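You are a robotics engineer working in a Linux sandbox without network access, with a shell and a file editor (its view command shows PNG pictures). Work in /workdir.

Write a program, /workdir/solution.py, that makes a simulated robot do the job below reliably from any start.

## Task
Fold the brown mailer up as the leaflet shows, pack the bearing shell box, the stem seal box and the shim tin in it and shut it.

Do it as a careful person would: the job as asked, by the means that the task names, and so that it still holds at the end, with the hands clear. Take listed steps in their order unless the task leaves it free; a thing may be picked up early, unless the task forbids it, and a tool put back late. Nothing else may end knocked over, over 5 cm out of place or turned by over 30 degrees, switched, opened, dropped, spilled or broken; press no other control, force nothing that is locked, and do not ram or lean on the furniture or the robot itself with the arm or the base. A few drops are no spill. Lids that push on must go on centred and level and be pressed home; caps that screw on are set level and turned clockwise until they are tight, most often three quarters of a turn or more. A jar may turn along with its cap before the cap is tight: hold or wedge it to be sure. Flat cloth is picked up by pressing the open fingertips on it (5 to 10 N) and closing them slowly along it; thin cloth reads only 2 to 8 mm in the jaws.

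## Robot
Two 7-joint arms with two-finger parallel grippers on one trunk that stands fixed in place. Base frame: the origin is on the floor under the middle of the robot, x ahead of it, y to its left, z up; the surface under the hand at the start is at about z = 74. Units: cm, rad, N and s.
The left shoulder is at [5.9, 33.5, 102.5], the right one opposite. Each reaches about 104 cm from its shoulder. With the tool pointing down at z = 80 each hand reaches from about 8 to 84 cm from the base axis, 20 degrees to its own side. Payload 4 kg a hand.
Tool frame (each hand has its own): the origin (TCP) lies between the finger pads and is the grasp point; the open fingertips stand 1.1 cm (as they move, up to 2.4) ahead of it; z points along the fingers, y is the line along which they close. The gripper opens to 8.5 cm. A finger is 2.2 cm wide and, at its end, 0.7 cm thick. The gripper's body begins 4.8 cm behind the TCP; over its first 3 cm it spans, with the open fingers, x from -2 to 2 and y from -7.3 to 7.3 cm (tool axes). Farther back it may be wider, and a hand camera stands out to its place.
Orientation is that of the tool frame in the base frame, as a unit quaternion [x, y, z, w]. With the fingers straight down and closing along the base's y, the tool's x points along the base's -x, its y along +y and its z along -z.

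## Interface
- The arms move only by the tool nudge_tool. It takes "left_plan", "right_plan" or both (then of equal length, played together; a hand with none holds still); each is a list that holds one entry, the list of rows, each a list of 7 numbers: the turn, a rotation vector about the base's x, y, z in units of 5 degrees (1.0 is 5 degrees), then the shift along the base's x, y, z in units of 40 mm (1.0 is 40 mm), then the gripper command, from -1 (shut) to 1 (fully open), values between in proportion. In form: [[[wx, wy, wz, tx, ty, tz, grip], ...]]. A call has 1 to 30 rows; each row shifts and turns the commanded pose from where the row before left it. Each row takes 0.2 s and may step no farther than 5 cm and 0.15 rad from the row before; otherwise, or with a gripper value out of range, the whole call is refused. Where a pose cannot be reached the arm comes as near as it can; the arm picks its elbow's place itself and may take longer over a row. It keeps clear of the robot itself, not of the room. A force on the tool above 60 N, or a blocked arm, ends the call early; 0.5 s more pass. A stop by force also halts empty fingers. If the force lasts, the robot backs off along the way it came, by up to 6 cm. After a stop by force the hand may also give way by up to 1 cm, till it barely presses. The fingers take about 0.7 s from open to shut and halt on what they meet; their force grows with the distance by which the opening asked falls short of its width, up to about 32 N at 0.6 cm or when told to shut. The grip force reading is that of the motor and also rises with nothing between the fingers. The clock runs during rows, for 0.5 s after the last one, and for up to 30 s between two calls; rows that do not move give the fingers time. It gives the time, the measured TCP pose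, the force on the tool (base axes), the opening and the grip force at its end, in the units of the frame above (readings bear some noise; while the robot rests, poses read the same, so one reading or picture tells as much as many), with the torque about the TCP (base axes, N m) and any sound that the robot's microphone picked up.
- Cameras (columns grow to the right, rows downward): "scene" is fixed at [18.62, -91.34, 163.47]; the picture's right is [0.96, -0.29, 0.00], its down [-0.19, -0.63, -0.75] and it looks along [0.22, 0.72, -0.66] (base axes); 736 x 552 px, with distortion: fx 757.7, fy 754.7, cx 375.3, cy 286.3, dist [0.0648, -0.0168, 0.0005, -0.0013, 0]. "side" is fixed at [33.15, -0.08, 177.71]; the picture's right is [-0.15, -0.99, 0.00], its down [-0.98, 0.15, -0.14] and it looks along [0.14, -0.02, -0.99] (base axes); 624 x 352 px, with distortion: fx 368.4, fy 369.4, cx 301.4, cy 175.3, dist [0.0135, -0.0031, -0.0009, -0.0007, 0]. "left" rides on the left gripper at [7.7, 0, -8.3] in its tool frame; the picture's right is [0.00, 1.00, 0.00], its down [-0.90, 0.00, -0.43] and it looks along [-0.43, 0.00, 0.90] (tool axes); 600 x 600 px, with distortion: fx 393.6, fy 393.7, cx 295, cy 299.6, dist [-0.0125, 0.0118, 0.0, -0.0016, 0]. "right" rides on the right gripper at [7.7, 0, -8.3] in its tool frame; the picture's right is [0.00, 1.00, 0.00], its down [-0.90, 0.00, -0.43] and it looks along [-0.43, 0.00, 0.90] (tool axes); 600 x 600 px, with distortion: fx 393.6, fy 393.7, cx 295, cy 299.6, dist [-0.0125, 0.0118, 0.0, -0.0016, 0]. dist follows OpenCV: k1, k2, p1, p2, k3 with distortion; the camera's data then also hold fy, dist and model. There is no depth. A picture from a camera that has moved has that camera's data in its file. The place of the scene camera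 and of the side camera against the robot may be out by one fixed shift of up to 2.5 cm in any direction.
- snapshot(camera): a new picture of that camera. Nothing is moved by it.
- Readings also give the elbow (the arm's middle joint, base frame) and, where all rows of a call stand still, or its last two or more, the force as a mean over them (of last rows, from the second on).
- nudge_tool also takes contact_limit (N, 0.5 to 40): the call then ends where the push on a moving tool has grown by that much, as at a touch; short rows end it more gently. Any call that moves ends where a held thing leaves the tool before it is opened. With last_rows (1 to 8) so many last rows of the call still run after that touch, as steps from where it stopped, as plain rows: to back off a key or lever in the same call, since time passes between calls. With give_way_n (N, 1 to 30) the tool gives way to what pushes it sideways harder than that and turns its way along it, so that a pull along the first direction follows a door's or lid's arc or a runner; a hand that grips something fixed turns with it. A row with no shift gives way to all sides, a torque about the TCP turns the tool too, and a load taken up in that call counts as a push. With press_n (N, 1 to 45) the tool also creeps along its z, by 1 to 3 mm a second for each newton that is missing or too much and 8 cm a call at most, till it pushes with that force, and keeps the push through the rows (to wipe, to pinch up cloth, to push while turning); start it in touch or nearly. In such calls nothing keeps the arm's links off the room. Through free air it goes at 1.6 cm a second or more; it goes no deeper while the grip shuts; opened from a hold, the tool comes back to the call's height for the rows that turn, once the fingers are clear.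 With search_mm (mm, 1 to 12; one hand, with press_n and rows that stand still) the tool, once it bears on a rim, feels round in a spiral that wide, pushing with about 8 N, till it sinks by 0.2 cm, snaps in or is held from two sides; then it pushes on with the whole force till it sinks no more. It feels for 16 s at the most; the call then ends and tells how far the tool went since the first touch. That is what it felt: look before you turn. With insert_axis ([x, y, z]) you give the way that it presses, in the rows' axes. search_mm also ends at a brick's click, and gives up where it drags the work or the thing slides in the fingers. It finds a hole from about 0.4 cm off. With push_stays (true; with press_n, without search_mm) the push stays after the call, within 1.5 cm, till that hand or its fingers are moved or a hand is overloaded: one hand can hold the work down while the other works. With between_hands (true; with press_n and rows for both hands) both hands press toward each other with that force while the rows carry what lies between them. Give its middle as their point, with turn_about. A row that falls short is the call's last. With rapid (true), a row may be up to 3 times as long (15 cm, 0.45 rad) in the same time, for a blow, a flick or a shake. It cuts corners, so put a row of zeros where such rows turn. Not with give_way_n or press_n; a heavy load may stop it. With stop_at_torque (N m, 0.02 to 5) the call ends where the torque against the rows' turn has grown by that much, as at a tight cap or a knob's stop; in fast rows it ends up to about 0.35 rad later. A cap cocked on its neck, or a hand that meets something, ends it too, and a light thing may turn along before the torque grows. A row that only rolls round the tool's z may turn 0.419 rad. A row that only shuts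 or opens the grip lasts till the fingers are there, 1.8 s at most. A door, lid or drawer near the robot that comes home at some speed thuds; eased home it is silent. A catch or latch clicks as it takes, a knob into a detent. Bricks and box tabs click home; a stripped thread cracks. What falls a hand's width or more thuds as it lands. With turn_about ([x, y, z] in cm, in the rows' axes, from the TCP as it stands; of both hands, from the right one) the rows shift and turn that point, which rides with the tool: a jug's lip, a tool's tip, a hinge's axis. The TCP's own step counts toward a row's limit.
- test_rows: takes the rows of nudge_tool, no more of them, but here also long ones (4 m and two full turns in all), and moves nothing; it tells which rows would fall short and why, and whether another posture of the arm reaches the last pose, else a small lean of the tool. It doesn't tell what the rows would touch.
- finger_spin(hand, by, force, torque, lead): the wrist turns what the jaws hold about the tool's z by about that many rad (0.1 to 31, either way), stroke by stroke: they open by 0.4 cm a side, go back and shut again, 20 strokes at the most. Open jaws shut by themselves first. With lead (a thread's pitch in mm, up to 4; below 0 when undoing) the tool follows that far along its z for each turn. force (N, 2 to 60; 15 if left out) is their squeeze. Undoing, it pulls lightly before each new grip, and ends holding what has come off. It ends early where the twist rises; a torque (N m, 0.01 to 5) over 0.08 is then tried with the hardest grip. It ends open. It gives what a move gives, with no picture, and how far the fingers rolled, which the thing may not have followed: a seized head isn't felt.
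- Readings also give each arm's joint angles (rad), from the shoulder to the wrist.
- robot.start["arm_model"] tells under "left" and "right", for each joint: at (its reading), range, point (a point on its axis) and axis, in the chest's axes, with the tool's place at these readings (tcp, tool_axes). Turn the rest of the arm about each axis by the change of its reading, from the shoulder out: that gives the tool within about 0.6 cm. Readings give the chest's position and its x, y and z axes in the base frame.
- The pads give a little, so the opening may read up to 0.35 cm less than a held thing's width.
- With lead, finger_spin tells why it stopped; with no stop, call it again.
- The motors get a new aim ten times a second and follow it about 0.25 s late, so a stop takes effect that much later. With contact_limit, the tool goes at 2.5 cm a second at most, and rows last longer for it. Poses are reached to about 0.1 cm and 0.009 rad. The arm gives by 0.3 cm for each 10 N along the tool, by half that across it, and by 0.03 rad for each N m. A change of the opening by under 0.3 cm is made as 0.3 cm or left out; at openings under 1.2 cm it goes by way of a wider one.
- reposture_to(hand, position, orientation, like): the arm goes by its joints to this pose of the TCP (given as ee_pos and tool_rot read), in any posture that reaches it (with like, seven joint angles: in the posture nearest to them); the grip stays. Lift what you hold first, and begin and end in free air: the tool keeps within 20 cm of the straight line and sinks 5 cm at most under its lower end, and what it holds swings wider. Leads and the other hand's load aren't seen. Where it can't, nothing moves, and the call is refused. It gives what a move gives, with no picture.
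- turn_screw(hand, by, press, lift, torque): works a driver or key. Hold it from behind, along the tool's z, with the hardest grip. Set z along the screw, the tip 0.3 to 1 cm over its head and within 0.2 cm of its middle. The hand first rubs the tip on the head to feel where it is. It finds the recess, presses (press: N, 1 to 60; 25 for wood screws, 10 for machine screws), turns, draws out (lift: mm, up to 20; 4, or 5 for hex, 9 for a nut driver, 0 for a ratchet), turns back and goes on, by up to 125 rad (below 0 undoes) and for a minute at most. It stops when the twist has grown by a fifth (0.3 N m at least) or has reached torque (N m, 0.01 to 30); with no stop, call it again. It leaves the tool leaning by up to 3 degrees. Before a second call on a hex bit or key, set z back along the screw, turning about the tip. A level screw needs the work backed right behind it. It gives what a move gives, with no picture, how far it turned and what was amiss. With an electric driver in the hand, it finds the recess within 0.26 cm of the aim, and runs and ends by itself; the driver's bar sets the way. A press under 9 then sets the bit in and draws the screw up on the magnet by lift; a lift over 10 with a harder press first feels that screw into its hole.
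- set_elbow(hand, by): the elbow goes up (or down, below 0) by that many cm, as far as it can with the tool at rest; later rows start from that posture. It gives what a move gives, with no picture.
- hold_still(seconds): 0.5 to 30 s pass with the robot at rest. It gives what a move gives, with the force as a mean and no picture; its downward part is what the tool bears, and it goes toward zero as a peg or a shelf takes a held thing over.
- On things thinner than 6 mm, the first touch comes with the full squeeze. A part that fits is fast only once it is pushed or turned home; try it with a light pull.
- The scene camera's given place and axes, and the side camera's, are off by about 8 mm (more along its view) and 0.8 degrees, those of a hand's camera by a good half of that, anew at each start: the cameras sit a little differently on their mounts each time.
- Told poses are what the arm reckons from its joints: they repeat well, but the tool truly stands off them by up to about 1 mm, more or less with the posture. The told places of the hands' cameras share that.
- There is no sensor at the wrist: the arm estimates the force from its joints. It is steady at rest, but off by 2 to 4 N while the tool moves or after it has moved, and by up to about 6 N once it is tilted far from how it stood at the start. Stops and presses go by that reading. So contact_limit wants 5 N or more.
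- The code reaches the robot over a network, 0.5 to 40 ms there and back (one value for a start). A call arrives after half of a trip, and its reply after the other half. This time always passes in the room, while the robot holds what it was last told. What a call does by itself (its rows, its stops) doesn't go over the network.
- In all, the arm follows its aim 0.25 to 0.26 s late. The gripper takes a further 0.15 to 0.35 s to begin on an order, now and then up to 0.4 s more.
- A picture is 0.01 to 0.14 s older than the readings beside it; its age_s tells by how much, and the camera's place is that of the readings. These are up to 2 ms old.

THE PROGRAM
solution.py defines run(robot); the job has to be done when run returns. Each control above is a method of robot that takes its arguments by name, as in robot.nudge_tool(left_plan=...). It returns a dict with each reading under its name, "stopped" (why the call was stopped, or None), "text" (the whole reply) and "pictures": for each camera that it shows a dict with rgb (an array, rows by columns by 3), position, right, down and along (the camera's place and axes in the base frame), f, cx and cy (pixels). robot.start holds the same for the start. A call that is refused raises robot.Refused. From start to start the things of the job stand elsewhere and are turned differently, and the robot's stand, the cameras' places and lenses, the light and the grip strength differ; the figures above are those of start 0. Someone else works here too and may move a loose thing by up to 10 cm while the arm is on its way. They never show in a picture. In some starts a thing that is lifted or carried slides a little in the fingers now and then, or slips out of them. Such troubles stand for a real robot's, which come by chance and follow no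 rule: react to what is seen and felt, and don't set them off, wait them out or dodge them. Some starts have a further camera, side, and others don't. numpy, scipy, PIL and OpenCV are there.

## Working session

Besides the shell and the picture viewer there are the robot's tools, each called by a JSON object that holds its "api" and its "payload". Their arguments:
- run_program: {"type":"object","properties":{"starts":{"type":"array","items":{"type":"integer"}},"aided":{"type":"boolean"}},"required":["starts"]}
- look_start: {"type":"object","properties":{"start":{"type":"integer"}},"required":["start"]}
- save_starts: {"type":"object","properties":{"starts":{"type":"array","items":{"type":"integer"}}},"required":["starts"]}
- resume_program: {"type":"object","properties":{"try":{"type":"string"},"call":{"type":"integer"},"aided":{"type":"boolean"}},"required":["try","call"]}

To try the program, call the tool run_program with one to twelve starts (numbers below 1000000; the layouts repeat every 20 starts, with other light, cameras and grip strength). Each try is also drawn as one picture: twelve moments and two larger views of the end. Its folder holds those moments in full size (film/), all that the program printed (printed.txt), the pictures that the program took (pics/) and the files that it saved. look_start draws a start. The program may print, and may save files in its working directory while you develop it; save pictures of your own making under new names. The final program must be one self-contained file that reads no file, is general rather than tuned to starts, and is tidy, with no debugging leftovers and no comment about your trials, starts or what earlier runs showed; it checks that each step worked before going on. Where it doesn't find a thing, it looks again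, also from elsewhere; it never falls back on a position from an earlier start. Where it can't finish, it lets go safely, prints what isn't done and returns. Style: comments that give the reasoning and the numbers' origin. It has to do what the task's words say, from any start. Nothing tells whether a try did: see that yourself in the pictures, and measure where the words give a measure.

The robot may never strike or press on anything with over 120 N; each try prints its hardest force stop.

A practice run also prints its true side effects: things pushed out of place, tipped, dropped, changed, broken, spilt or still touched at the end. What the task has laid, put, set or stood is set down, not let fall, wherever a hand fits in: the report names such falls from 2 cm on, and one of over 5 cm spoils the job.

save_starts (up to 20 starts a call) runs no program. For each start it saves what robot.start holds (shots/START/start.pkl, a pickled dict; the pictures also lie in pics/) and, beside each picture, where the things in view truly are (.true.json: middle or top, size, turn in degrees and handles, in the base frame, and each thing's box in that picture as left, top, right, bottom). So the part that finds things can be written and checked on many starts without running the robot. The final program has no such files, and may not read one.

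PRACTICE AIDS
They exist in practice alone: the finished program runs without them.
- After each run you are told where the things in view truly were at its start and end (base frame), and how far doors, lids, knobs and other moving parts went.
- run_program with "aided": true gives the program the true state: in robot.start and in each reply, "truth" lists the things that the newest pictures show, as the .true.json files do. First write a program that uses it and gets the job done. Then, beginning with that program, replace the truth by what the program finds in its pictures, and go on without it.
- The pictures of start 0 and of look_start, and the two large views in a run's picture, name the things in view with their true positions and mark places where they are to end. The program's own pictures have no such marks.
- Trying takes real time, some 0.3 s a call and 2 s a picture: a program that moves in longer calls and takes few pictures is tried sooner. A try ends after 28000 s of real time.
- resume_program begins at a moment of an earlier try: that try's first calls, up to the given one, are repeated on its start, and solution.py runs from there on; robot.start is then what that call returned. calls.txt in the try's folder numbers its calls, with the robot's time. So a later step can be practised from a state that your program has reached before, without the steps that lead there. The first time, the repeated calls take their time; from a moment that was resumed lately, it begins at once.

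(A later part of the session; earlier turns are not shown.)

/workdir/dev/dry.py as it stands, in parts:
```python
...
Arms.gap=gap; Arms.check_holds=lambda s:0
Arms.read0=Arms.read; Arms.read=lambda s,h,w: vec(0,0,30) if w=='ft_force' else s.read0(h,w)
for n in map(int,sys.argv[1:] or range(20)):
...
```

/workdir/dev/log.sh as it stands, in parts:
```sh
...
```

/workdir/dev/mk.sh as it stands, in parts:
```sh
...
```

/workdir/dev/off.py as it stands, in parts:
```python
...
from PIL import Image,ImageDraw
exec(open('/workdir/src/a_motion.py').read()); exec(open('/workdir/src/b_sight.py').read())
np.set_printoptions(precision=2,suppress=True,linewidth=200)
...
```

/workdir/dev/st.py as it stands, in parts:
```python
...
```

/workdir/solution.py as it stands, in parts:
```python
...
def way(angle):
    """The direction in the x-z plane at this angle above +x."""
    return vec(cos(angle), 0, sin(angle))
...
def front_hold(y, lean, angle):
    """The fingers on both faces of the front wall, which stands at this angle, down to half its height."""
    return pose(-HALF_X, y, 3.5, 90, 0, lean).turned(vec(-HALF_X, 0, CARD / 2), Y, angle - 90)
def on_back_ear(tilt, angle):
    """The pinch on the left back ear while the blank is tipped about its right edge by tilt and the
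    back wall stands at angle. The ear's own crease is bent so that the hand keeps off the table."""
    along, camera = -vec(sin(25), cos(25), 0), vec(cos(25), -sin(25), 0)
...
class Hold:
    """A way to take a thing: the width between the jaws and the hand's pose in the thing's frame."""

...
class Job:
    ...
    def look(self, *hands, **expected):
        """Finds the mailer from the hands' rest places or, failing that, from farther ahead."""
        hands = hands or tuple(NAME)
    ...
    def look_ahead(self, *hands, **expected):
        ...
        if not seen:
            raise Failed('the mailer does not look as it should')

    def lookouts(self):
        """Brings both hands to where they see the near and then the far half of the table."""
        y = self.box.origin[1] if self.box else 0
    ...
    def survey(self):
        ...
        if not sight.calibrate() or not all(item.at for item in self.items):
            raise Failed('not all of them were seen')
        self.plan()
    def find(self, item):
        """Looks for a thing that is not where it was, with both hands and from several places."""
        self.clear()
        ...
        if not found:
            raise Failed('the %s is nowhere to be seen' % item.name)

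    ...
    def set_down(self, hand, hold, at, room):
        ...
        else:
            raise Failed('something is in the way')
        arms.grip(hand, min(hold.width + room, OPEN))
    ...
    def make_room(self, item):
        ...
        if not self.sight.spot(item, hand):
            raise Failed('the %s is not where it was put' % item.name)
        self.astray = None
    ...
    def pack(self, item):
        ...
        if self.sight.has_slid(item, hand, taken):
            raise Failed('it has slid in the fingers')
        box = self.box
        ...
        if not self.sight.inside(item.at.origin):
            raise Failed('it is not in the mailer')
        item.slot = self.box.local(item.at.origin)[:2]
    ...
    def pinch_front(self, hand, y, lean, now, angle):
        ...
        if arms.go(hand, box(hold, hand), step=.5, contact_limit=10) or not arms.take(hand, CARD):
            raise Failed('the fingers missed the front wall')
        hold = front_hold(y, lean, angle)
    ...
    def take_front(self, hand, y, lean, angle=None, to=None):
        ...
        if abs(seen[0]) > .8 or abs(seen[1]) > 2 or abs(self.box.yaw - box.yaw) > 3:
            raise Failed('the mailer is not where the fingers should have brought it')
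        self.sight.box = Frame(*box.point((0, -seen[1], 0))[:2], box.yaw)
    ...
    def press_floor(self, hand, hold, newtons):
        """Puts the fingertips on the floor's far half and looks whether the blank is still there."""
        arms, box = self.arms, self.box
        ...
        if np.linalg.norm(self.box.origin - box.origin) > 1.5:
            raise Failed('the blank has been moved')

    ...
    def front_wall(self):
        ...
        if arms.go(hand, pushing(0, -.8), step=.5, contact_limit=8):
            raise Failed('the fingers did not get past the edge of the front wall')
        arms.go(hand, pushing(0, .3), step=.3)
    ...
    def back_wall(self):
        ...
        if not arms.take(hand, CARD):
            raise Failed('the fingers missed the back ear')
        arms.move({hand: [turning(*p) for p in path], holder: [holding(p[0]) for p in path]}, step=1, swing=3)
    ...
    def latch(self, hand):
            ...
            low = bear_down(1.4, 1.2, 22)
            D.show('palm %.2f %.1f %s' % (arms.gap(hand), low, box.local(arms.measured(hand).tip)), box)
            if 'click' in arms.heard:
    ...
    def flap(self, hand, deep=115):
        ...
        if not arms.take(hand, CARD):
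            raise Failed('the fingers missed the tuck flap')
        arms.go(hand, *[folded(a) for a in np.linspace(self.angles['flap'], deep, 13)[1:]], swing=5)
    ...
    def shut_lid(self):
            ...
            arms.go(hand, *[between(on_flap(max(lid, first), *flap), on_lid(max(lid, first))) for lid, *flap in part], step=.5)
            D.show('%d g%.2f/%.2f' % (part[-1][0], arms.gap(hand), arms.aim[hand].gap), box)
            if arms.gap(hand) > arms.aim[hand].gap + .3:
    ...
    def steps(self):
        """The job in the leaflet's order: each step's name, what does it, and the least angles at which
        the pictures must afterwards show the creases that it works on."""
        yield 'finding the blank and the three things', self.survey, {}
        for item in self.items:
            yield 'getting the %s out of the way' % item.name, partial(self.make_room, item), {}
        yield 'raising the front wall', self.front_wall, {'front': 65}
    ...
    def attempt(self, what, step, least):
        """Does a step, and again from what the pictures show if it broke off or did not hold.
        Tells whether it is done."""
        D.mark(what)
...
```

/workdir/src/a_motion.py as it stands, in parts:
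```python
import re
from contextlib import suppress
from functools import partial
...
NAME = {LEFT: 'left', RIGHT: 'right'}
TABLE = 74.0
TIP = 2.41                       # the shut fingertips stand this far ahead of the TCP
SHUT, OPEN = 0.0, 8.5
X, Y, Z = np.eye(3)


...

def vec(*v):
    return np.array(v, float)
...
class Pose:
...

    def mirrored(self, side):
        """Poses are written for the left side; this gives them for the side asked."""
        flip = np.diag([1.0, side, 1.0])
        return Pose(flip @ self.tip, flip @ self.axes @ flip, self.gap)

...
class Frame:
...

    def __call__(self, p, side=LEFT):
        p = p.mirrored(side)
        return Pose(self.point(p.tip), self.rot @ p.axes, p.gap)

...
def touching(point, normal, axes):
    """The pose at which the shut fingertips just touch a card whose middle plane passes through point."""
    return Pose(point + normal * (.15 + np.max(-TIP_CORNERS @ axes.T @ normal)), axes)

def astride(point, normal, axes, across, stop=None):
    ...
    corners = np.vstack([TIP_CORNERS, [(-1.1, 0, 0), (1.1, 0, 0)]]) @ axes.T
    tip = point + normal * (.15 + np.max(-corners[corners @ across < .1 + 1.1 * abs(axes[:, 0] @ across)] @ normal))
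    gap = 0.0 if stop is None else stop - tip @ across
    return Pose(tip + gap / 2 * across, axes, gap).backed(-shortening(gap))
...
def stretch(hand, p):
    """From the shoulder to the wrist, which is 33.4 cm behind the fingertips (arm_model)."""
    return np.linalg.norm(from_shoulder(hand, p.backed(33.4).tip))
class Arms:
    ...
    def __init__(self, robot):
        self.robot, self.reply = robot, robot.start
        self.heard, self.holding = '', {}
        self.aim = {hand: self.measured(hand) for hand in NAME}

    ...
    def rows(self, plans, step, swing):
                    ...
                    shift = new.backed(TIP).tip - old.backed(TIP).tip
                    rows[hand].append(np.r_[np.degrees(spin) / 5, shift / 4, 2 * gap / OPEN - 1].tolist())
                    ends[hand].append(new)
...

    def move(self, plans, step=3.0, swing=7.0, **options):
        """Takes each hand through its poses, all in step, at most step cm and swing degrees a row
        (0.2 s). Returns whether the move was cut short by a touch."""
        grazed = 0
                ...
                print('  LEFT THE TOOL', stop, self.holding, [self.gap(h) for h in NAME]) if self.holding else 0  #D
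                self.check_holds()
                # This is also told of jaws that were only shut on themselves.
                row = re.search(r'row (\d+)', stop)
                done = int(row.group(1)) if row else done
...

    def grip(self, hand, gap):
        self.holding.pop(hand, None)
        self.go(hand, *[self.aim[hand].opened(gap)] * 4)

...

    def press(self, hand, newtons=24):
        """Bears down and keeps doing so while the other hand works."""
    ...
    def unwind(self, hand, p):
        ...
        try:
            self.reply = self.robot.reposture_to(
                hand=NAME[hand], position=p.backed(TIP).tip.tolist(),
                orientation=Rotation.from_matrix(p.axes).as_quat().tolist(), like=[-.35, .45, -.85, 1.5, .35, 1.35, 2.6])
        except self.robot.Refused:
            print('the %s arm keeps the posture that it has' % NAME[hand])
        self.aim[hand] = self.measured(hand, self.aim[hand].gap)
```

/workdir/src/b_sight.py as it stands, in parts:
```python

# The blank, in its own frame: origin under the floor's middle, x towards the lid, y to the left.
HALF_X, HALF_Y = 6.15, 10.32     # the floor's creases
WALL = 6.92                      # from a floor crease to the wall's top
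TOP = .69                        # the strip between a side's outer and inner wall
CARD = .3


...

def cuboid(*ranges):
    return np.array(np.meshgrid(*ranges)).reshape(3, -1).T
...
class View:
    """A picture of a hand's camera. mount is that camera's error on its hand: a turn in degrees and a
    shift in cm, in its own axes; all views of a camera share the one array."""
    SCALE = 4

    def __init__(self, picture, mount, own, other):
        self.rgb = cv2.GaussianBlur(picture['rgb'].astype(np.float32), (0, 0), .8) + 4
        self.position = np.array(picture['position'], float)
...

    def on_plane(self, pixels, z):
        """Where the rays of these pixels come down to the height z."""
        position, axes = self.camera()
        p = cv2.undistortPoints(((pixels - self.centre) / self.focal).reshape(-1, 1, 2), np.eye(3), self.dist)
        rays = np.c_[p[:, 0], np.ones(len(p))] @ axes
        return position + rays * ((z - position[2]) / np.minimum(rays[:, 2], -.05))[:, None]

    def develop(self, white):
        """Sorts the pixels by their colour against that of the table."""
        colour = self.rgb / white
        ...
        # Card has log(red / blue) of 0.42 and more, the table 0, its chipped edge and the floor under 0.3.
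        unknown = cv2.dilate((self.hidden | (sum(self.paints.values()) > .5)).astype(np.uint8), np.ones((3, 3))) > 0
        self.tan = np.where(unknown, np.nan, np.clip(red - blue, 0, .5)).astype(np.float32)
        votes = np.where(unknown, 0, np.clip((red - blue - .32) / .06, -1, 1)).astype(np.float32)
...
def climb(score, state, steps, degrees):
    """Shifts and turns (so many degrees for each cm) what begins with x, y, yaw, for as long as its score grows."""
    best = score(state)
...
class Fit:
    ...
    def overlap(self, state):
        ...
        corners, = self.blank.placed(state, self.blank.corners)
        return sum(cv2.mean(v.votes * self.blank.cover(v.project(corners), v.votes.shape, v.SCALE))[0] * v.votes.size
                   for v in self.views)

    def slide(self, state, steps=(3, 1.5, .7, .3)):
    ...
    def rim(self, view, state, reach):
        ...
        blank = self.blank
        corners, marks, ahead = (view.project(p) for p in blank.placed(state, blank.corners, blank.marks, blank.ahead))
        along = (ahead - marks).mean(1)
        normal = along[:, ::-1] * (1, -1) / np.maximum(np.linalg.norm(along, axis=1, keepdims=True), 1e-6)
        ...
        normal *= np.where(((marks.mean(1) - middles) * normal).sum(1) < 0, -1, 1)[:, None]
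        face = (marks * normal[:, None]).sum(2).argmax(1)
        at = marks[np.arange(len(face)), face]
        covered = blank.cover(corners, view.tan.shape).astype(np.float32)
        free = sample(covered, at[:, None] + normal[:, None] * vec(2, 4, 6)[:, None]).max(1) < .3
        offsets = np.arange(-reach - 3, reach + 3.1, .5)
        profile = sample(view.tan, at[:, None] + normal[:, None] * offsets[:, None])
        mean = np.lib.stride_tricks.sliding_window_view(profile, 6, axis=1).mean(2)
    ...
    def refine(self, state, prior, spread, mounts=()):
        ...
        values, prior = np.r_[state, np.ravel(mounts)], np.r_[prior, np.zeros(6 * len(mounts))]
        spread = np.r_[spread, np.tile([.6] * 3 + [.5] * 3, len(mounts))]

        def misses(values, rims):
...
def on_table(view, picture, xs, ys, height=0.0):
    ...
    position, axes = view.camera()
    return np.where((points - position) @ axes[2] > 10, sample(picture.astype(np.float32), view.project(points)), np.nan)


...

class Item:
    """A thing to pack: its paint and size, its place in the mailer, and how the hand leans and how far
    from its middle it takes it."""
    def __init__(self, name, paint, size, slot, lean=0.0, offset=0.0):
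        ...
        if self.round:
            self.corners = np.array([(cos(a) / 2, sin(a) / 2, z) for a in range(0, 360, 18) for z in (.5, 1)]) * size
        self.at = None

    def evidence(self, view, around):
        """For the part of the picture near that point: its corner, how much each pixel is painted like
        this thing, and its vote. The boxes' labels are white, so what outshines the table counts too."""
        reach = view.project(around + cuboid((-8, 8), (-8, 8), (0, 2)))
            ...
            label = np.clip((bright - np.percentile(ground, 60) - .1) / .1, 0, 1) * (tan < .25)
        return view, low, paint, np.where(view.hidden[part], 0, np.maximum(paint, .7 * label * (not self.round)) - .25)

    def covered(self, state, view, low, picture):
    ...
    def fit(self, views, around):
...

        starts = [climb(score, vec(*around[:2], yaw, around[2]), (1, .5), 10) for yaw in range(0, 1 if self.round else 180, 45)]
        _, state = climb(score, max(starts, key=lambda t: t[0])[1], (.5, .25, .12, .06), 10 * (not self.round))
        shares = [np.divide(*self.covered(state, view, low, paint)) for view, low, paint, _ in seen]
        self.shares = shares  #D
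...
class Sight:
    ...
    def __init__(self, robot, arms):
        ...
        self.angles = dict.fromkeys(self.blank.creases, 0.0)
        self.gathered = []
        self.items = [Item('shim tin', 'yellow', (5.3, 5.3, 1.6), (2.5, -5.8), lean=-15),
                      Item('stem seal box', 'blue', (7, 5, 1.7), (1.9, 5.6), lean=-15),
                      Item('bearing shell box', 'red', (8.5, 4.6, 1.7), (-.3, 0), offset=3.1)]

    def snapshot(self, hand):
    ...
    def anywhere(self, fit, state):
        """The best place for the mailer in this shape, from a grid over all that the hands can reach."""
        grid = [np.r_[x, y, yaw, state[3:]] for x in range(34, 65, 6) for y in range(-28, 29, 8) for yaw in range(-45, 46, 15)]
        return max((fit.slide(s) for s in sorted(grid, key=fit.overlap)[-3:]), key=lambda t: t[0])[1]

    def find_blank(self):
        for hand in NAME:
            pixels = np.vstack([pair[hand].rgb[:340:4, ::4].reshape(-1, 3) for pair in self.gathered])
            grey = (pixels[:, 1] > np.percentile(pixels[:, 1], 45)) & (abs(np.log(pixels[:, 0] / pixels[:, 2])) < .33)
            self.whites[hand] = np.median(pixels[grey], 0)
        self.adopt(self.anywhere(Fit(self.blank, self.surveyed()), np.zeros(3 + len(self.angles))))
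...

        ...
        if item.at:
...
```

View /workdir/dev/a.png

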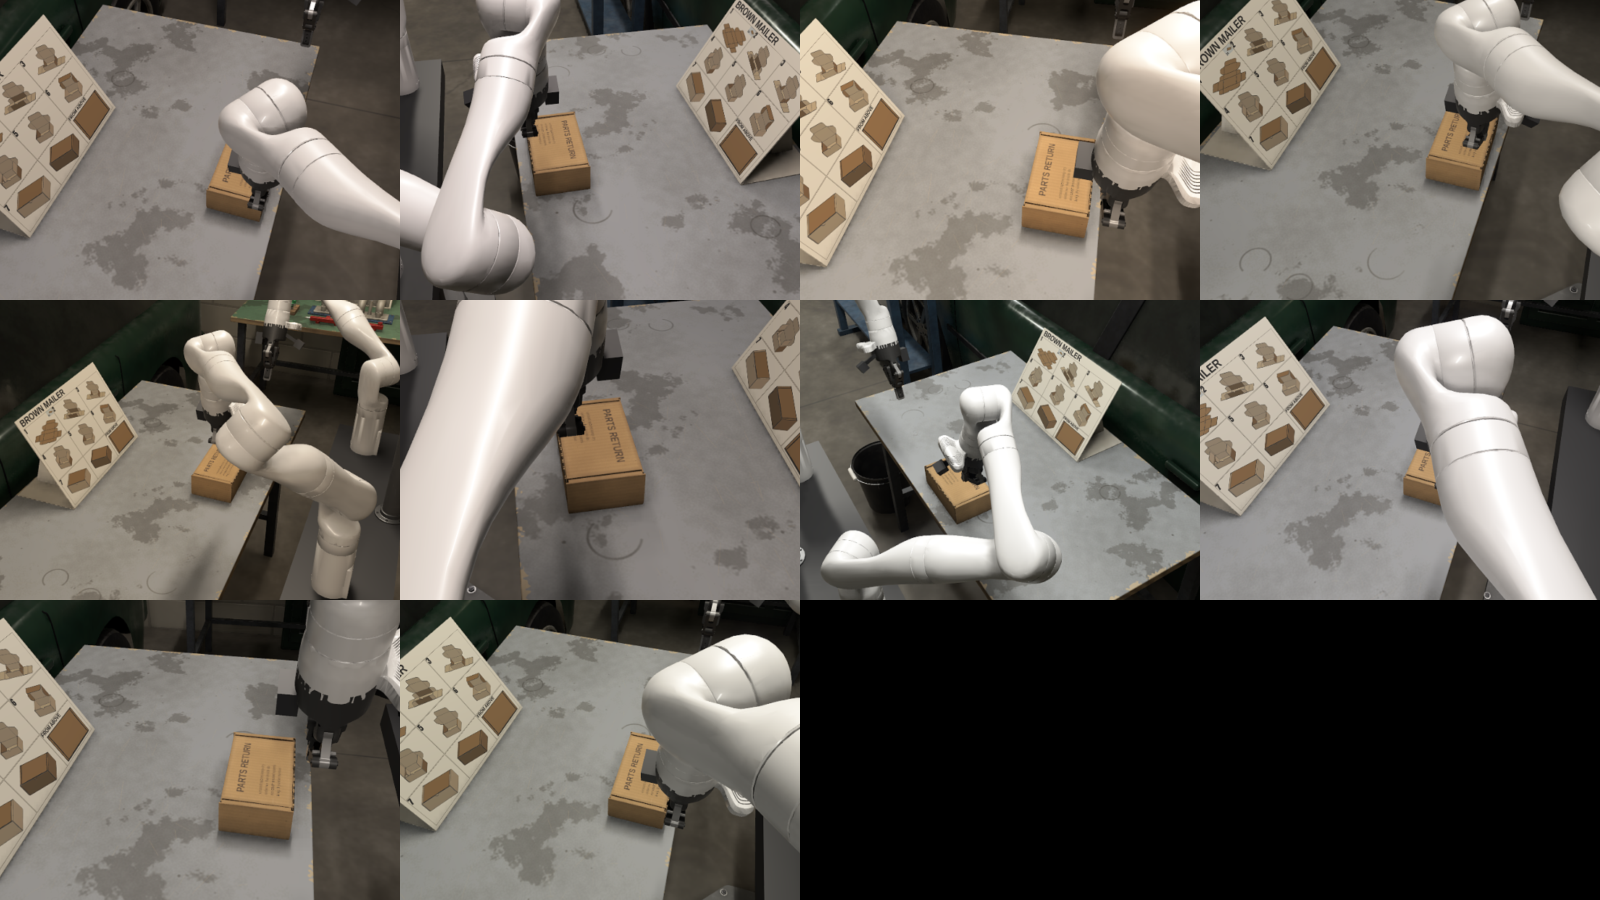

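```bash
cd /workdir; cp -r src dev/src_v8; grep '^--' runs/079_start122/log.txt | tr '\n' ';'; C=$(grep 'rolling in the left' runs/079_start122/log.txt | sed 's/.* c\([0-9]*\) .*/\1/'); echo $C
(python3 dev/st.py 079_start122 $C; cat <<'E'
def test(j):
    resume(j)
    def latch(hand):
        arms,box=j.arms,j.box
        cl=lambda z,gap=SHUT,y=10.05: box(pose(1.5,y,z,0,-25,0,gap),hand)
        arms.go(hand, *[cl(2, gap, y) for gap, y in np.linspace((2.4, 9.2), (0, 10.05), 5)], *[cl(2)] * 4)
        arms.wait(20); D.show('clamp',box)
        arms.grip(hand, 1.4); arms.go(hand, cl(2, 1.4), cl(2, 2.4))
    j.latch=latch
    try: j.roll_side(LEFT)
    except Failed as e: print(e)
    j.back_off(); j.look(**{c:j.angles[c] for c in('left outer','left top','left inner')}); D.show('after',j.box); D.mark('x')
E
) | dev/mk.sh
```

```text
-- finding the blank and the three things c0 #0;-- getting the shim tin out of the way c14 #1;-- getting the stem seal box out of the way c14 #2;-- getting the bearing shell box out of the way c14 #3;-- raising the front wall c14 #4;-- raising the back wall c38 #5;-- squaring the mailer up c60 #6;-- folding in the left ears c72 #7;-- folding in the right ears c94 #8;-- raising the left wall c116 #9;-- raising the right wall c133 #10;-- rolling in the left wall c150 #11;-- rolling in the right wall c193 #12;-- packing the shim tin c221 #13;-- packing the stem seal box c243 #14;-- packing the bearing shell box c266 #15;-- folding the flap and the left wing c286 #16;-- folding the flap and the right wing c312 #17;-- shutting the lid c330 #18;150
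```

{"api": "resume_program", "payload": {"try": "079_start122", "call": 150, "aided": true}}

```text
start 122: the program ran to its end; ended at 403 s after 27 calls; force stops 0; side effects: none; picture: runs/080_start122/film.png
truly, at the start (base frame, cm): brown mailer middle [49.2, -10.5, 74.1], turned -81.0 degrees; bearing shell box middle [50.4, -41.5, 74.8], turned 157.0 degrees; brown mailer inside top [49.6, -10.4, 74.3], turned -81.0 degrees; stem seal box middle [68.1, 28.2, 74.8], turned -54.0 degrees; shim tin middle [65.2, -44.8, 74.8], turned -134.0 degrees; brown mailer right inner wall middle [52.3, -31.5, 74.1], turned to 0.0 degrees (shut 90.0, open 0.0); brown mailer right wall top middle [51.8, -27.9, 74.1], turned to 0.0 degrees (shut 90.0, open 0.0); brown mailer right outer wall middle [51.2, -24.1, 74.1], turned to 0.0 degrees (shut 90.0, open 0.0); brown mailer right front ear middle [41.7, -24.5, 74.1], turned to -0.0 degrees (shut 90.0, open 0.0); brown mailer right back ear middle [60.4, -21.7, 74.1], turned to 0.0 degrees (shut 90.0, open 0.0); brown mailer left inner wall middle [46.0, 10.6, 74.1], turned to 0.0 degrees (shut 90.0, open 0.0); brown mailer left wall top middle [46.5, 6.9, 74.1], turned to 0.0 degrees (shut 90.0, open 0.0); brown mailer left outer wall middle [47.1, 3.2, 74.1], turned to 0.0 degrees (shut 90.0, open 0.0); brown mailer left front ear middle [37.9, 0.7, 74.1], turned to -0.0 degrees (shut 90.0, open 0.0); brown mailer right lid wing middle [69.8, -19.3, 74.1], turned to 0.0 degrees (shut 90.0, open 0.0); brown mailer left back ear middle [56.6, 3.6, 74.1], turned to 0.0 degrees (shut 90.0, open 0.0)
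truly, at the end (base frame, cm): brown mailer middle [44.5, -7.8, 74.1], turned -90.0 degrees; bearing shell box middle [50.4, -41.5, 74.8], turned 157.0 degrees; brown mailer inside top [44.9, -7.8, 74.3], turned -90.0 degrees; stem seal box middle [68.1, 28.2, 74.8], turned -54.0 degrees; shim tin middle [65.2, -44.8, 74.8], turned -134.0 degrees; brown mailer right inner wall middle [44.5, -25.8, 82.0], turned to 1.3 degrees (shut 90.0, open 0.0); brown mailer right lid wing middle [51.9, -19.6, 87.0], turned to 1.1 degrees (shut 90.0, open 0.0); brown mailer left lid wing middle [51.9, 4.0, 87.0], turned to 0.1 degrees (shut 90.0, open 0.0); brown mailer left wall top middle [44.5, 2.2, 81.1], turned to 74.1 degrees (shut 90.0, open 0.0); brown mailer right wall top middle [44.5, -23.4, 79.2], turned to 4.0 degrees (shut 90.0, open 0.0); brown mailer tuck flap middle [52.8, -7.8, 96.0], turned to -0.0 degrees (shut 90.0, open 0.0); brown mailer left front ear middle [40.9, 2.2, 77.6], turned to 89.6 degrees (shut 90.0, open 0.0); brown mailer right front ear middle [41.0, -17.8, 77.6], turned to 90.8 degrees (shut 90.0, open 0.0); brown mailer left outer wall middle [44.5, 2.5, 77.6], turned to 89.8 degrees (shut 90.0, open 0.0); brown mailer left inner wall middle [44.5, 1.8, 77.8], turned to 105.1 degrees (shut 90.0, open 0.0); brown mailer right outer wall middle [44.5, -20.7, 76.6], turned to 44.1 degrees (shut 90.0, open 0.0)
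truly, parts that move: brown mailer right inner wall turns from 90 (shut) to 0 (open) degrees: 0 at the start, 0 to 11.7 on the way, 1.3 at the end; brown mailer right wall top turns from 90 (shut) to 0 (open) degrees: 0 at the start, 0 to 15.8 on the way, 4 at the end; brown mailer right outer wall turns from 90 (shut) to 0 (open) degrees: 0 at the start, 0 to 90.4 on the way, 44.1 at the end; brown mailer right front ear turns from 90 (shut) to 0 (open) degrees: -0 at the start, -10 to 156.7 on the way, 90.8 at the end; brown mailer right back ear turns from 90 (shut) to 0 (open) degrees: 0 at the start, -13.7 to 141.6 on the way, 81.3 at the end; brown mailer left inner wall turns from 90 (shut) to 0 (open) degrees: 0 at the start, 0 to 109 on the way, 105.1 at the end; brown mailer left wall top turns from 90 (shut) to 0 (open) degrees: 0 at the start, 0 to 94.2 on the way, 74.1 at the end; brown mailer left outer wall turns from 90 (shut) to 0 (open) degrees: 0 at the start, 0 to 90.4 on the way, 89.8 at the end
```

```bash
cd /workdir; dev/log.sh | cut -c1-200; cat dev/sh2.py | head -30; python3 dev/sh2.py 080 0
```

```text
#### 080_start122
== 000_take_front_l c6 t334 [44.6 -7.8  0.5] err[ 0.1 -0.   0.2] q0.97 
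hold t=350 [ 0.07 -0.06  0.2 ] -0 t0 B=85 F=88 lfe=86 rbe=82 rfe=91 ro=45 rt=4 | L [1 0 1] R [0 1 0]
158 t=365 [0.07 0.04 0.2 ] -0 t0 B=85 F=88 lbe=90 lfe=90 li=63 lo=90 lt=94 rbe=81 rfe=91 ro=44 | L [ 2 -1  3] R [ 1  2 -1]
clamp t=387 [0.07 0.04 0.2 ] -0 t0 B=84 F=88 lbe=90 lfe=90 li=108 lo=90 lt=72 rbe=81 rfe=91 ro=44 rt=4 | L [ 0 -2  5] R [0 2 0]
its tabs did not click home
== 001_x_l c27 t403 [44.6 -7.8  0. ] err[ 0.1 -0.   0. ] q0.98 lo=93/90 lt=36/74 li=8/105
after t=403 [-0.09  0.04  0.1 ] -0 t0 F=88 lfe=90 li=105 lo=90 lt=74 rfe=91 ro=44 rt=4 | L [0 0 2] R [ 1  0 -1]
-- x c27 #19
                                                                ~~~~~~^^^^^
  File "solution.py", line 1470, in mark
    print('--',t,'c%d'%s.calls,'#%d'%([x[0] for x in s.job.steps()]+[t]).index(t)); s.states[s.calls]=dump(s.job); pickle.dump(s.states,open('states.pkl','wb'))
                                                                                                                   ~~~~~~~~~~~^^^^^^^^^^^^^^^^^^^^^^^^^^^^^^^^^^
AttributeError: Can't get local object 'test.<locals>.latch'
import sys,pickle
from PIL import Image,ImageDraw
run=sys.argv[1]
d=pickle.load(open('/workdir/runs/'+run+'/probe.pkl','rb'))
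names=[k for a in sys.argv[2:] for k in d if k.startswith(a)] or list(d)
n=len(names);c=min(n,4);S=480 if n>3 else 600
W=Image.new('RGB',(S*c,S*((n+c-1)//c)))
for i,k in enumerate(names):
    im=Image.fromarray(d[k]['rgb'])
    if im.size==(600,600): im=im.rotate(180)
    im.thumbnail((S,S)); ImageDraw.Draw(im).text((5,5),k,fill=(255,255,0))
    W.paste(im,((i%c)*S,(i//c)*S))
W.save('/workdir/dev/a.png')Traceback (most recent call last):
  File "/workdir/dev/sh2.py", line 4, in <module>
    d=pickle.load(open('/workdir/runs/'+run+'/probe.pkl','rb'))
                  ~~~~^^^^^^^^^^^^^^^^^^^^^^^^^^^^^^^^^^^^^^^^
FileNotFoundError: [Errno 2] No such file or directory: '/workdir/runs/080/probe.pkl'
```

```bash
cd /workdir; cat > /tmp/mv.py <<'E'
import pickle,sys,glob,numpy as np
np.set_printoptions(precision=1,suppress=True)
for d in sorted(glob.glob('runs/%s_*'%sys.argv[1])):
    P=pickle.load(open(d+'/probe.pkl','rb')); last={}
    for k,p in P.items():
        for n in('shim tin','stem seal box','bearing shell box'):
            t=p['truth'].get(n)
            if t:
                c=np.r_[t['centre'],t['yaw']]
                if n in last and np.linalg.norm(c[:2]-last[n][1][:2])>.4 and c[2]<74.95 : print(d[-8:],n,last[n][0],last[n][1],'->',k,c)
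                last[n]=k,c
E
python3 /tmp/mv.py 079; grep -h "^park" runs/079_start12[14]/log.txt; grep -B1 -A14 "getting the shim" runs/079_start124/log.txt | cut -c1-120
```

```text
start121 stem seal box 009_spot_l [  85.7   18.1   74.8 -107. ] -> 010_spot_l [ 71.1  23.1  74.8 -99. ]
start121 bearing shell box 012_spot_r [  67.4  -33.8   74.8 -107. ] -> 013_spot_r [ 70.1 -36.9  74.8 -23. ]
start121 shim tin 032_take_front_r [  55.   -38.8   74.8 -100. ] -> 033_raise_side_l [  55.1  -36.5   74.8 -102. ]
start124 shim tin 009_spot_r [ 47.3 -36.9  74.8 134. ] -> 010_spot_r [ 64.1 -43.9  74.8 129. ]
start124 stem seal box 012_spot_l [67.7 14.2 74.8 71. ] -> 013_spot_l [69.  16.8 74.8  5. ]
start124 stem seal box 055_spot_l [69.  16.8 74.8  5. ] -> 056_in_hand_l [69.1 17.2 74.9  5. ]
start131 bearing shell box 009_spot_r [ 62.9 -30.6  74.8 147. ] -> 010_spot_r [ 65.9 -31.9  74.8 162. ]
start134 bearing shell box 009_spot_r [ 69.5 -24.4  74.8  64. ] -> 010_spot_r [ 64.1 -29.1  74.8 164. ]
start136 stem seal box 009_spot_l [ 55.4  37.1  74.8 -24. ] -> 010_spot_l [  54.9   39.1   74.8 -153. ]
start137 shim tin 009_spot_r [ 70.3 -31.3  74.8   4. ] -> 010_spot_r [ 67.2 -36.9  74.8  -1. ]
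start139 stem seal box 009_spot_l [ 53.1  18.   74.8 118. ] -> 010_spot_l [56.1 22.  74.8  7. ]
park stem seal box [85.94 18.13 74.  ] -> 71.0 23.0 3.9509872752230955
park bearing shell box [ 67.5  -33.88  74.  ] -> 70.0 -37.0 1.6025537395271057
park shim tin [ 47.38 -37.    74.  ] -> 64.0 -44.0 2.1433527417589695
park stem seal box [67.75 14.19 74.  ] -> 69.0 17.0 1.8672930358159014
plan (array([ 52.82, -15.31,  21.23]), array([ 51.51, -15.31,  21.23]), array([ 51.51, -15.31,  22.  ])) [49.08 -8.   74
-- getting the shim tin out of the way c14 #1
park shim tin [ 47.38 -37.    74.  ] -> 64.0 -44.0 2.1433527417589695
   008_spot_r yellow [ 47.4 -37.   10. ] err[ 0.1 -0.1  0. ] z-0.0 t0
   009_spot_r yellow [ 47.4 -36.9  10. ] err[0.1 0.  0. ] z-0.0 t0
  picked shim tin 5.31
  set False [ 0.   0.  -0.1] 5.31
   010_spot_r yellow [ 64.1 -44.   15. ] err[ 0.  -0.1  0. ] z-0.0 t0
-- getting the stem seal box out of the way c27 #2
park stem seal box [67.75 14.19 74.  ] -> 69.0 17.0 1.8672930358159014
   011_spot_l blue [67.8 14.2 71.3] err[ 0.  -0.   0.3] z-0.1 t0
   012_spot_l blue [67.8 14.2 71.2] err[0.  0.1 0.2] z-0.1 t0
  picked stem seal box 4.99
  set False [ 0.   0.  -0.1] 4.99
   013_spot_l blue [69.  17.   5.6] err[0.  0.2 0.6] z-0.1 t0
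-- getting the bearing shell box out of the way c40 #3
```

```bash
cd /workdir; python3 - <<'E'
def sub(p,pairs):
    s=open(p).read()
    for a,b in pairs:
        assert s.count(a)==1,(s.count(a),a)
        s=s.replace(a,b)
    open(p,'w').write(s)
sub('src/a_motion.py',[
('import re\n','''"""Folds the brown mailer, packs the two boxes and the tin in it and shuts it.

The order is the leaflet's: front and back wall, ears, side walls up, side walls rolled in till their
tabs click home, then the packing, the tuck flap and the lid's wings, and last the lid.

Creased card springs back to about 0.58 of the deepest angle at which it was held for a few seconds.
So a panel that has to stand upright by itself is bent to some 145 to 160 degrees. One hand folds while
the other holds the mailer, mostly by its front wall.

Everything is found with the hands' cameras: a model of the mailer, stiff panels on creases, is laid on
the card in the pictures after every step, which gives its place and shows whether the step has held.

Lengths are in cm, angles in degrees and forces in N.
"""
import re
'''),
("TABLE = 74.0\n","TABLE = 74.0                     # the height of the table's top\n"),
("SHUT, OPEN = 0.0, 8.5\n","SHUT, OPEN = 0.0, 8.5            # openings of the jaws\n"),
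('''def vec(*v):''','''# -------------------------------------------------------------------- poses and moves

def vec(*v):'''),
('''    def __call__(self, p, side=LEFT):
        p = p.mirrored(side)
''','''    def __call__(self, p, hand=LEFT):
        """A pose that is given in this frame and for the left hand, in the base frame and for that hand."""
        p = p.mirrored(hand)
'''),
('''    def mirrored(self, side):
        """Poses are written for the left side; this gives them for the side asked."""
        flip = np.diag([1.0, side, 1.0])
''','''    def mirrored(self, hand):
        """Poses are written for the left hand; this gives them for the hand asked."""
        flip = np.diag([1.0, hand, 1.0])
'''),
('''    return Pose(point + normal * (.15 + np.max(-TIP_CORNERS @ axes.T @ normal)), axes)''',
 '''    return Pose(point + normal * (CARD / 2 + np.max(-TIP_CORNERS @ axes.T @ normal)), axes)'''),
('''    tip = point + normal * (.15 + np.max(-corners[corners @ across < .1 + 1.1 * abs(axes[:, 0] @ across)] @ normal))
''','''    finger = corners[corners @ across < .1 + 1.1 * abs(axes[:, 0] @ across)]
    tip = point + normal * (CARD / 2 + np.max(-finger @ normal))
'''),
("X, Y, Z = np.eye(3)\n","CARD = .3                        # the card's thickness\nX, Y, Z = np.eye(3)\n"),
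('''    """From the shoulder to the wrist, which is 33.4 cm behind the fingertips (arm_model)."""''',
 '''    """From the shoulder to the wrist, which is 33.4 cm behind the fingertips. By the arm's model this can
    be between 27 and 73 cm."""'''),
('''        self.heard, self.holding = '', {}
''','''        self.heard = ''
        self.holding = {}        # for a hand that holds something, that thing's width
'''),
("rows[hand].append(np.r_[np.degrees(spin) / 5, shift / 4, 2 * gap / OPEN - 1].tolist())",
 "grip = np.clip(2 * gap / OPEN - 1, -1, 1)\n                    rows[hand].append(np.r_[np.degrees(spin) / 5, shift / 4, grip].tolist())"),
('''step=3.0, swing=7.0, **options):
        """Takes each hand through its poses, all in step, at most step cm and swing degrees a row
        (0.2 s). Returns whether the move was cut short by a touch."""''',
 '''step=3.0, swing=6.0, **options):
        """Takes each hand through its poses, all in step, at most step cm and swing degrees a row (0.2 s).
        Yaw and lean together turn the tool by up to 1.4 x swing, hence 6 for a row's limit of 0.15 rad.
        Returns whether the move was cut short by a touch."""'''),
('''                self.check_holds()
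                # This is also told of jaws that were only shut on themselves.
''','''                # This is also told of jaws that open after being shut on themselves, so the opening decides.
                self.check_holds()
'''),
('''    def grip(self, hand, gap):
''','''    def grip(self, hand, gap):
        """Four rows at rest and the call's last 0.5 s cover the fingers' delay and their travel."""
'''),
('''    def press(self, hand, newtons=24):''','''    def press(self, hand, newtons):'''),
('''        try:
            self.reply = self.robot.reposture_to(
                hand=NAME[hand], position=p.backed(TIP).tip.tolist(),
                orientation=Rotation.from_matrix(p.axes).as_quat().tolist(), like=[-.35, .45, -.85, 1.5, .35, 1.35, 2.6])
        except self.robot.Refused:
            print('the %s arm keeps the posture that it has' % NAME[hand])
''','''        try:
            self.reply = self.robot.reposture_to(
                hand=NAME[hand], position=p.backed(TIP).tip.tolist(),
                orientation=Rotation.from_matrix(p.axes).as_quat().tolist(),
                like=[-.35, .45, -.85, 1.5, .35, 1.35, 2.6])
        except self.robot.Refused:
            print('The %s arm keeps the posture that it has.' % NAME[hand])
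'''),
])
sub('src/b_sight.py',[
('''# The blank, in its own frame: origin under the floor's middle, x towards the lid, y to the left.
''','''# -------------------------------------------------------------------- the mailer's model

# The mailer's own frame has its origin under the floor's middle, x towards the lid and y to the left.
# All its sizes are measured on the flat blank, from crease to crease and along its outline.
'''),
("CARD = .3\n",""),
('''def cuboid(*ranges):''','''# -------------------------------------------------------------------- pictures

def cuboid(*ranges):'''),
('''    shift in cm, in its own axes; all views of a camera share the one array."""
    SCALE = 4
''','''    shift in cm, in its own axes; all views of a camera share the one array."""
    SCALE = 4                    # coarse searches work on pictures that are smaller by this much
'''),
('''        self.rgb = cv2.GaussianBlur(picture''','''        # The blur and the 4 counts keep the grain of dark pixels from passing for colour.
        self.rgb = cv2.GaussianBlur(picture'''),
('''    def on_plane(self, pixels, z):
        """Where the rays of these pixels come down to the height z."""
        position, axes = self.camera()
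        p = cv2.undistortPoints(((pixels - self.centre) / self.focal).reshape(-1, 1, 2), np.eye(3), self.dist)
        rays = np.c_[p[:, 0], np.ones(len(p))] @ axes
        return position + rays * ((z - position[2]) / np.minimum(rays[:, 2], -.05))[:, None]

''',''),
('''        """Sorts the pixels by their colour against that of the table."""''',
 '''        """Sorts the pixels by their colour against that of the table, which takes out the camera's cast.
        The black fingers and the other hand tell nothing about what is behind them."""'''),
('''        unknown = cv2.dilate((self.hidden | (sum(self.paints.values()) > .5)).astype(np.uint8), np.ones((3, 3))) > 0
''','''        unknown = self.hidden | (sum(self.paints.values()) > .5)
        unknown = cv2.dilate(unknown.astype(np.uint8), np.ones((3, 3))) > 0
'''),
('''    """Shifts and turns (so many degrees for each cm) what begins with x, y, yaw, for as long as its score grows."""''',
 '''    """Shifts and turns (so many degrees for each cm) a state that begins with x, y, yaw while its score grows."""'''),
('''        return sum(cv2.mean(v.votes * self.blank.cover(v.project(corners), v.votes.shape, v.SCALE))[0] * v.votes.size
                   for v in self.views)
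''','''        return sum(float((v.votes * self.blank.cover(v.project(corners), v.votes.shape, v.SCALE)).sum())
                   for v in self.views)
'''),
('''        corners, marks, ahead = (view.project(p) for p in blank.placed(state, blank.corners, blank.marks, blank.ahead))
''','''        corners, marks, ahead = map(view.project, blank.placed(state, blank.corners, blank.marks, blank.ahead))
'''),
('''        face = (marks * normal[:, None]).sum(2).argmax(1)
''','''        # Of the card's two faces, the one that reaches farther out in the picture makes the outline.
        face = (marks * normal[:, None]).sum(2).argmax(1)
'''),
('''        offsets = np.arange(-reach - 3, reach + 3.1, .5)
''','''        # An edge is a step from card to table along the normal, each side averaged over 3 pixels.
        offsets = np.arange(-reach - 3, reach + 3.1, .5)
'''),
('''        spread = np.r_[spread, np.tile([.6] * 3 + [.5] * 3, len(mounts))]
''','''        # A hand's camera sits off its told place by about 0.5 degrees and 0.5 cm.
        spread = np.r_[spread, np.tile([.6] * 3 + [.5] * 3, len(mounts))]
'''),
('''    return np.where((points - position) @ axes[2] > 10, sample(picture.astype(np.float32), view.project(points)), np.nan)
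''','''    values = sample(picture.astype(np.float32), view.project(points))
    return np.where((points - position) @ axes[2] > 10, values, np.nan)
'''),
('''            self.corners = np.array([(cos(a) / 2, sin(a) / 2, z) for a in range(0, 360, 18) for z in (.5, 1)]) * size
        self.at = None
''','''            # The tin's lid is its upper half, and wider than the rest.
            self.corners = size * np.array([(cos(a) / 2, sin(a) / 2, z) for a in range(0, 360, 18) for z in (.5, 1)])
        self.at = None
'''),
('''        this thing, and its vote. The boxes' labels are white, so what outshines the table counts too."""''',
 '''        this thing, and its vote. The boxes' labels are white, so what outshines the table counts too, and
        in the mailer whatever is not card."""'''),
('''        return view, low, paint, np.where(view.hidden[part], 0, np.maximum(paint, .7 * label * (not self.round)) - .25)
''','''        votes = np.maximum(paint, .7 * label * (not self.round)) - .25
        return view, low, paint, np.where(view.hidden[part], 0, votes)
'''),
('''        starts = [climb(score, vec(*around[:2], yaw, around[2]), (1, .5), 10) for yaw in range(0, 1 if self.round else 180, 45)]
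        _, state = climb(score, max(starts, key=lambda t: t[0])[1], (.5, .25, .12, .06), 10 * (not self.round))
''','''        yaws, degrees = ([0], 0) if self.round else ([0, 45, 90, 135], 10)
        rough = [climb(score, vec(*around[:2], yaw, around[2]), (1, .5), degrees) for yaw in yaws]
        _, state = climb(score, max(rough, key=lambda t: t[0])[1], (.5, .25, .12, .06), degrees)
'''),
('''        self.gathered = []
        self.items = [''','''        self.gathered = []
        # Side by side the three are 14.9 cm wide, and 17.6 are free between the lid's wings. The tin and
        # the blue box go to the far corners, the hand leaning away from the lid. The red box, too long to
        # go crosswise, is held by its near end and put between them, clear of the tuck flap's way.
        self.items = ['''),
('''        grid = [np.r_[x, y, yaw, state[3:]] for x in range(34, 65, 6) for y in range(-28, 29, 8) for yaw in range(-45, 46, 15)]
''','''        grid = [np.r_[place, state[3:]] for place in cuboid(range(34, 65, 6), range(-28, 29, 8), range(-45, 46, 15))]
'''),
('''    def find_blank(self):
        for hand in NAME:
''','''    def find_blank(self):
        """Takes each camera's white from the grey table, the brighter part of what it shows above the
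        fingers, and finds the flat blank roughly."""
        for hand in NAME:
'''),
('''        self.adopt(state, ())
''','''        self.adopt(state)
'''),
('''        def settle(state, creases):
            free =''','''        def settle(state, creases):
            # A crease that is left alone keeps its angle to within some 3 degrees.
            free ='''),
('''        if item.at:
            paint *=''','''        if item.at:
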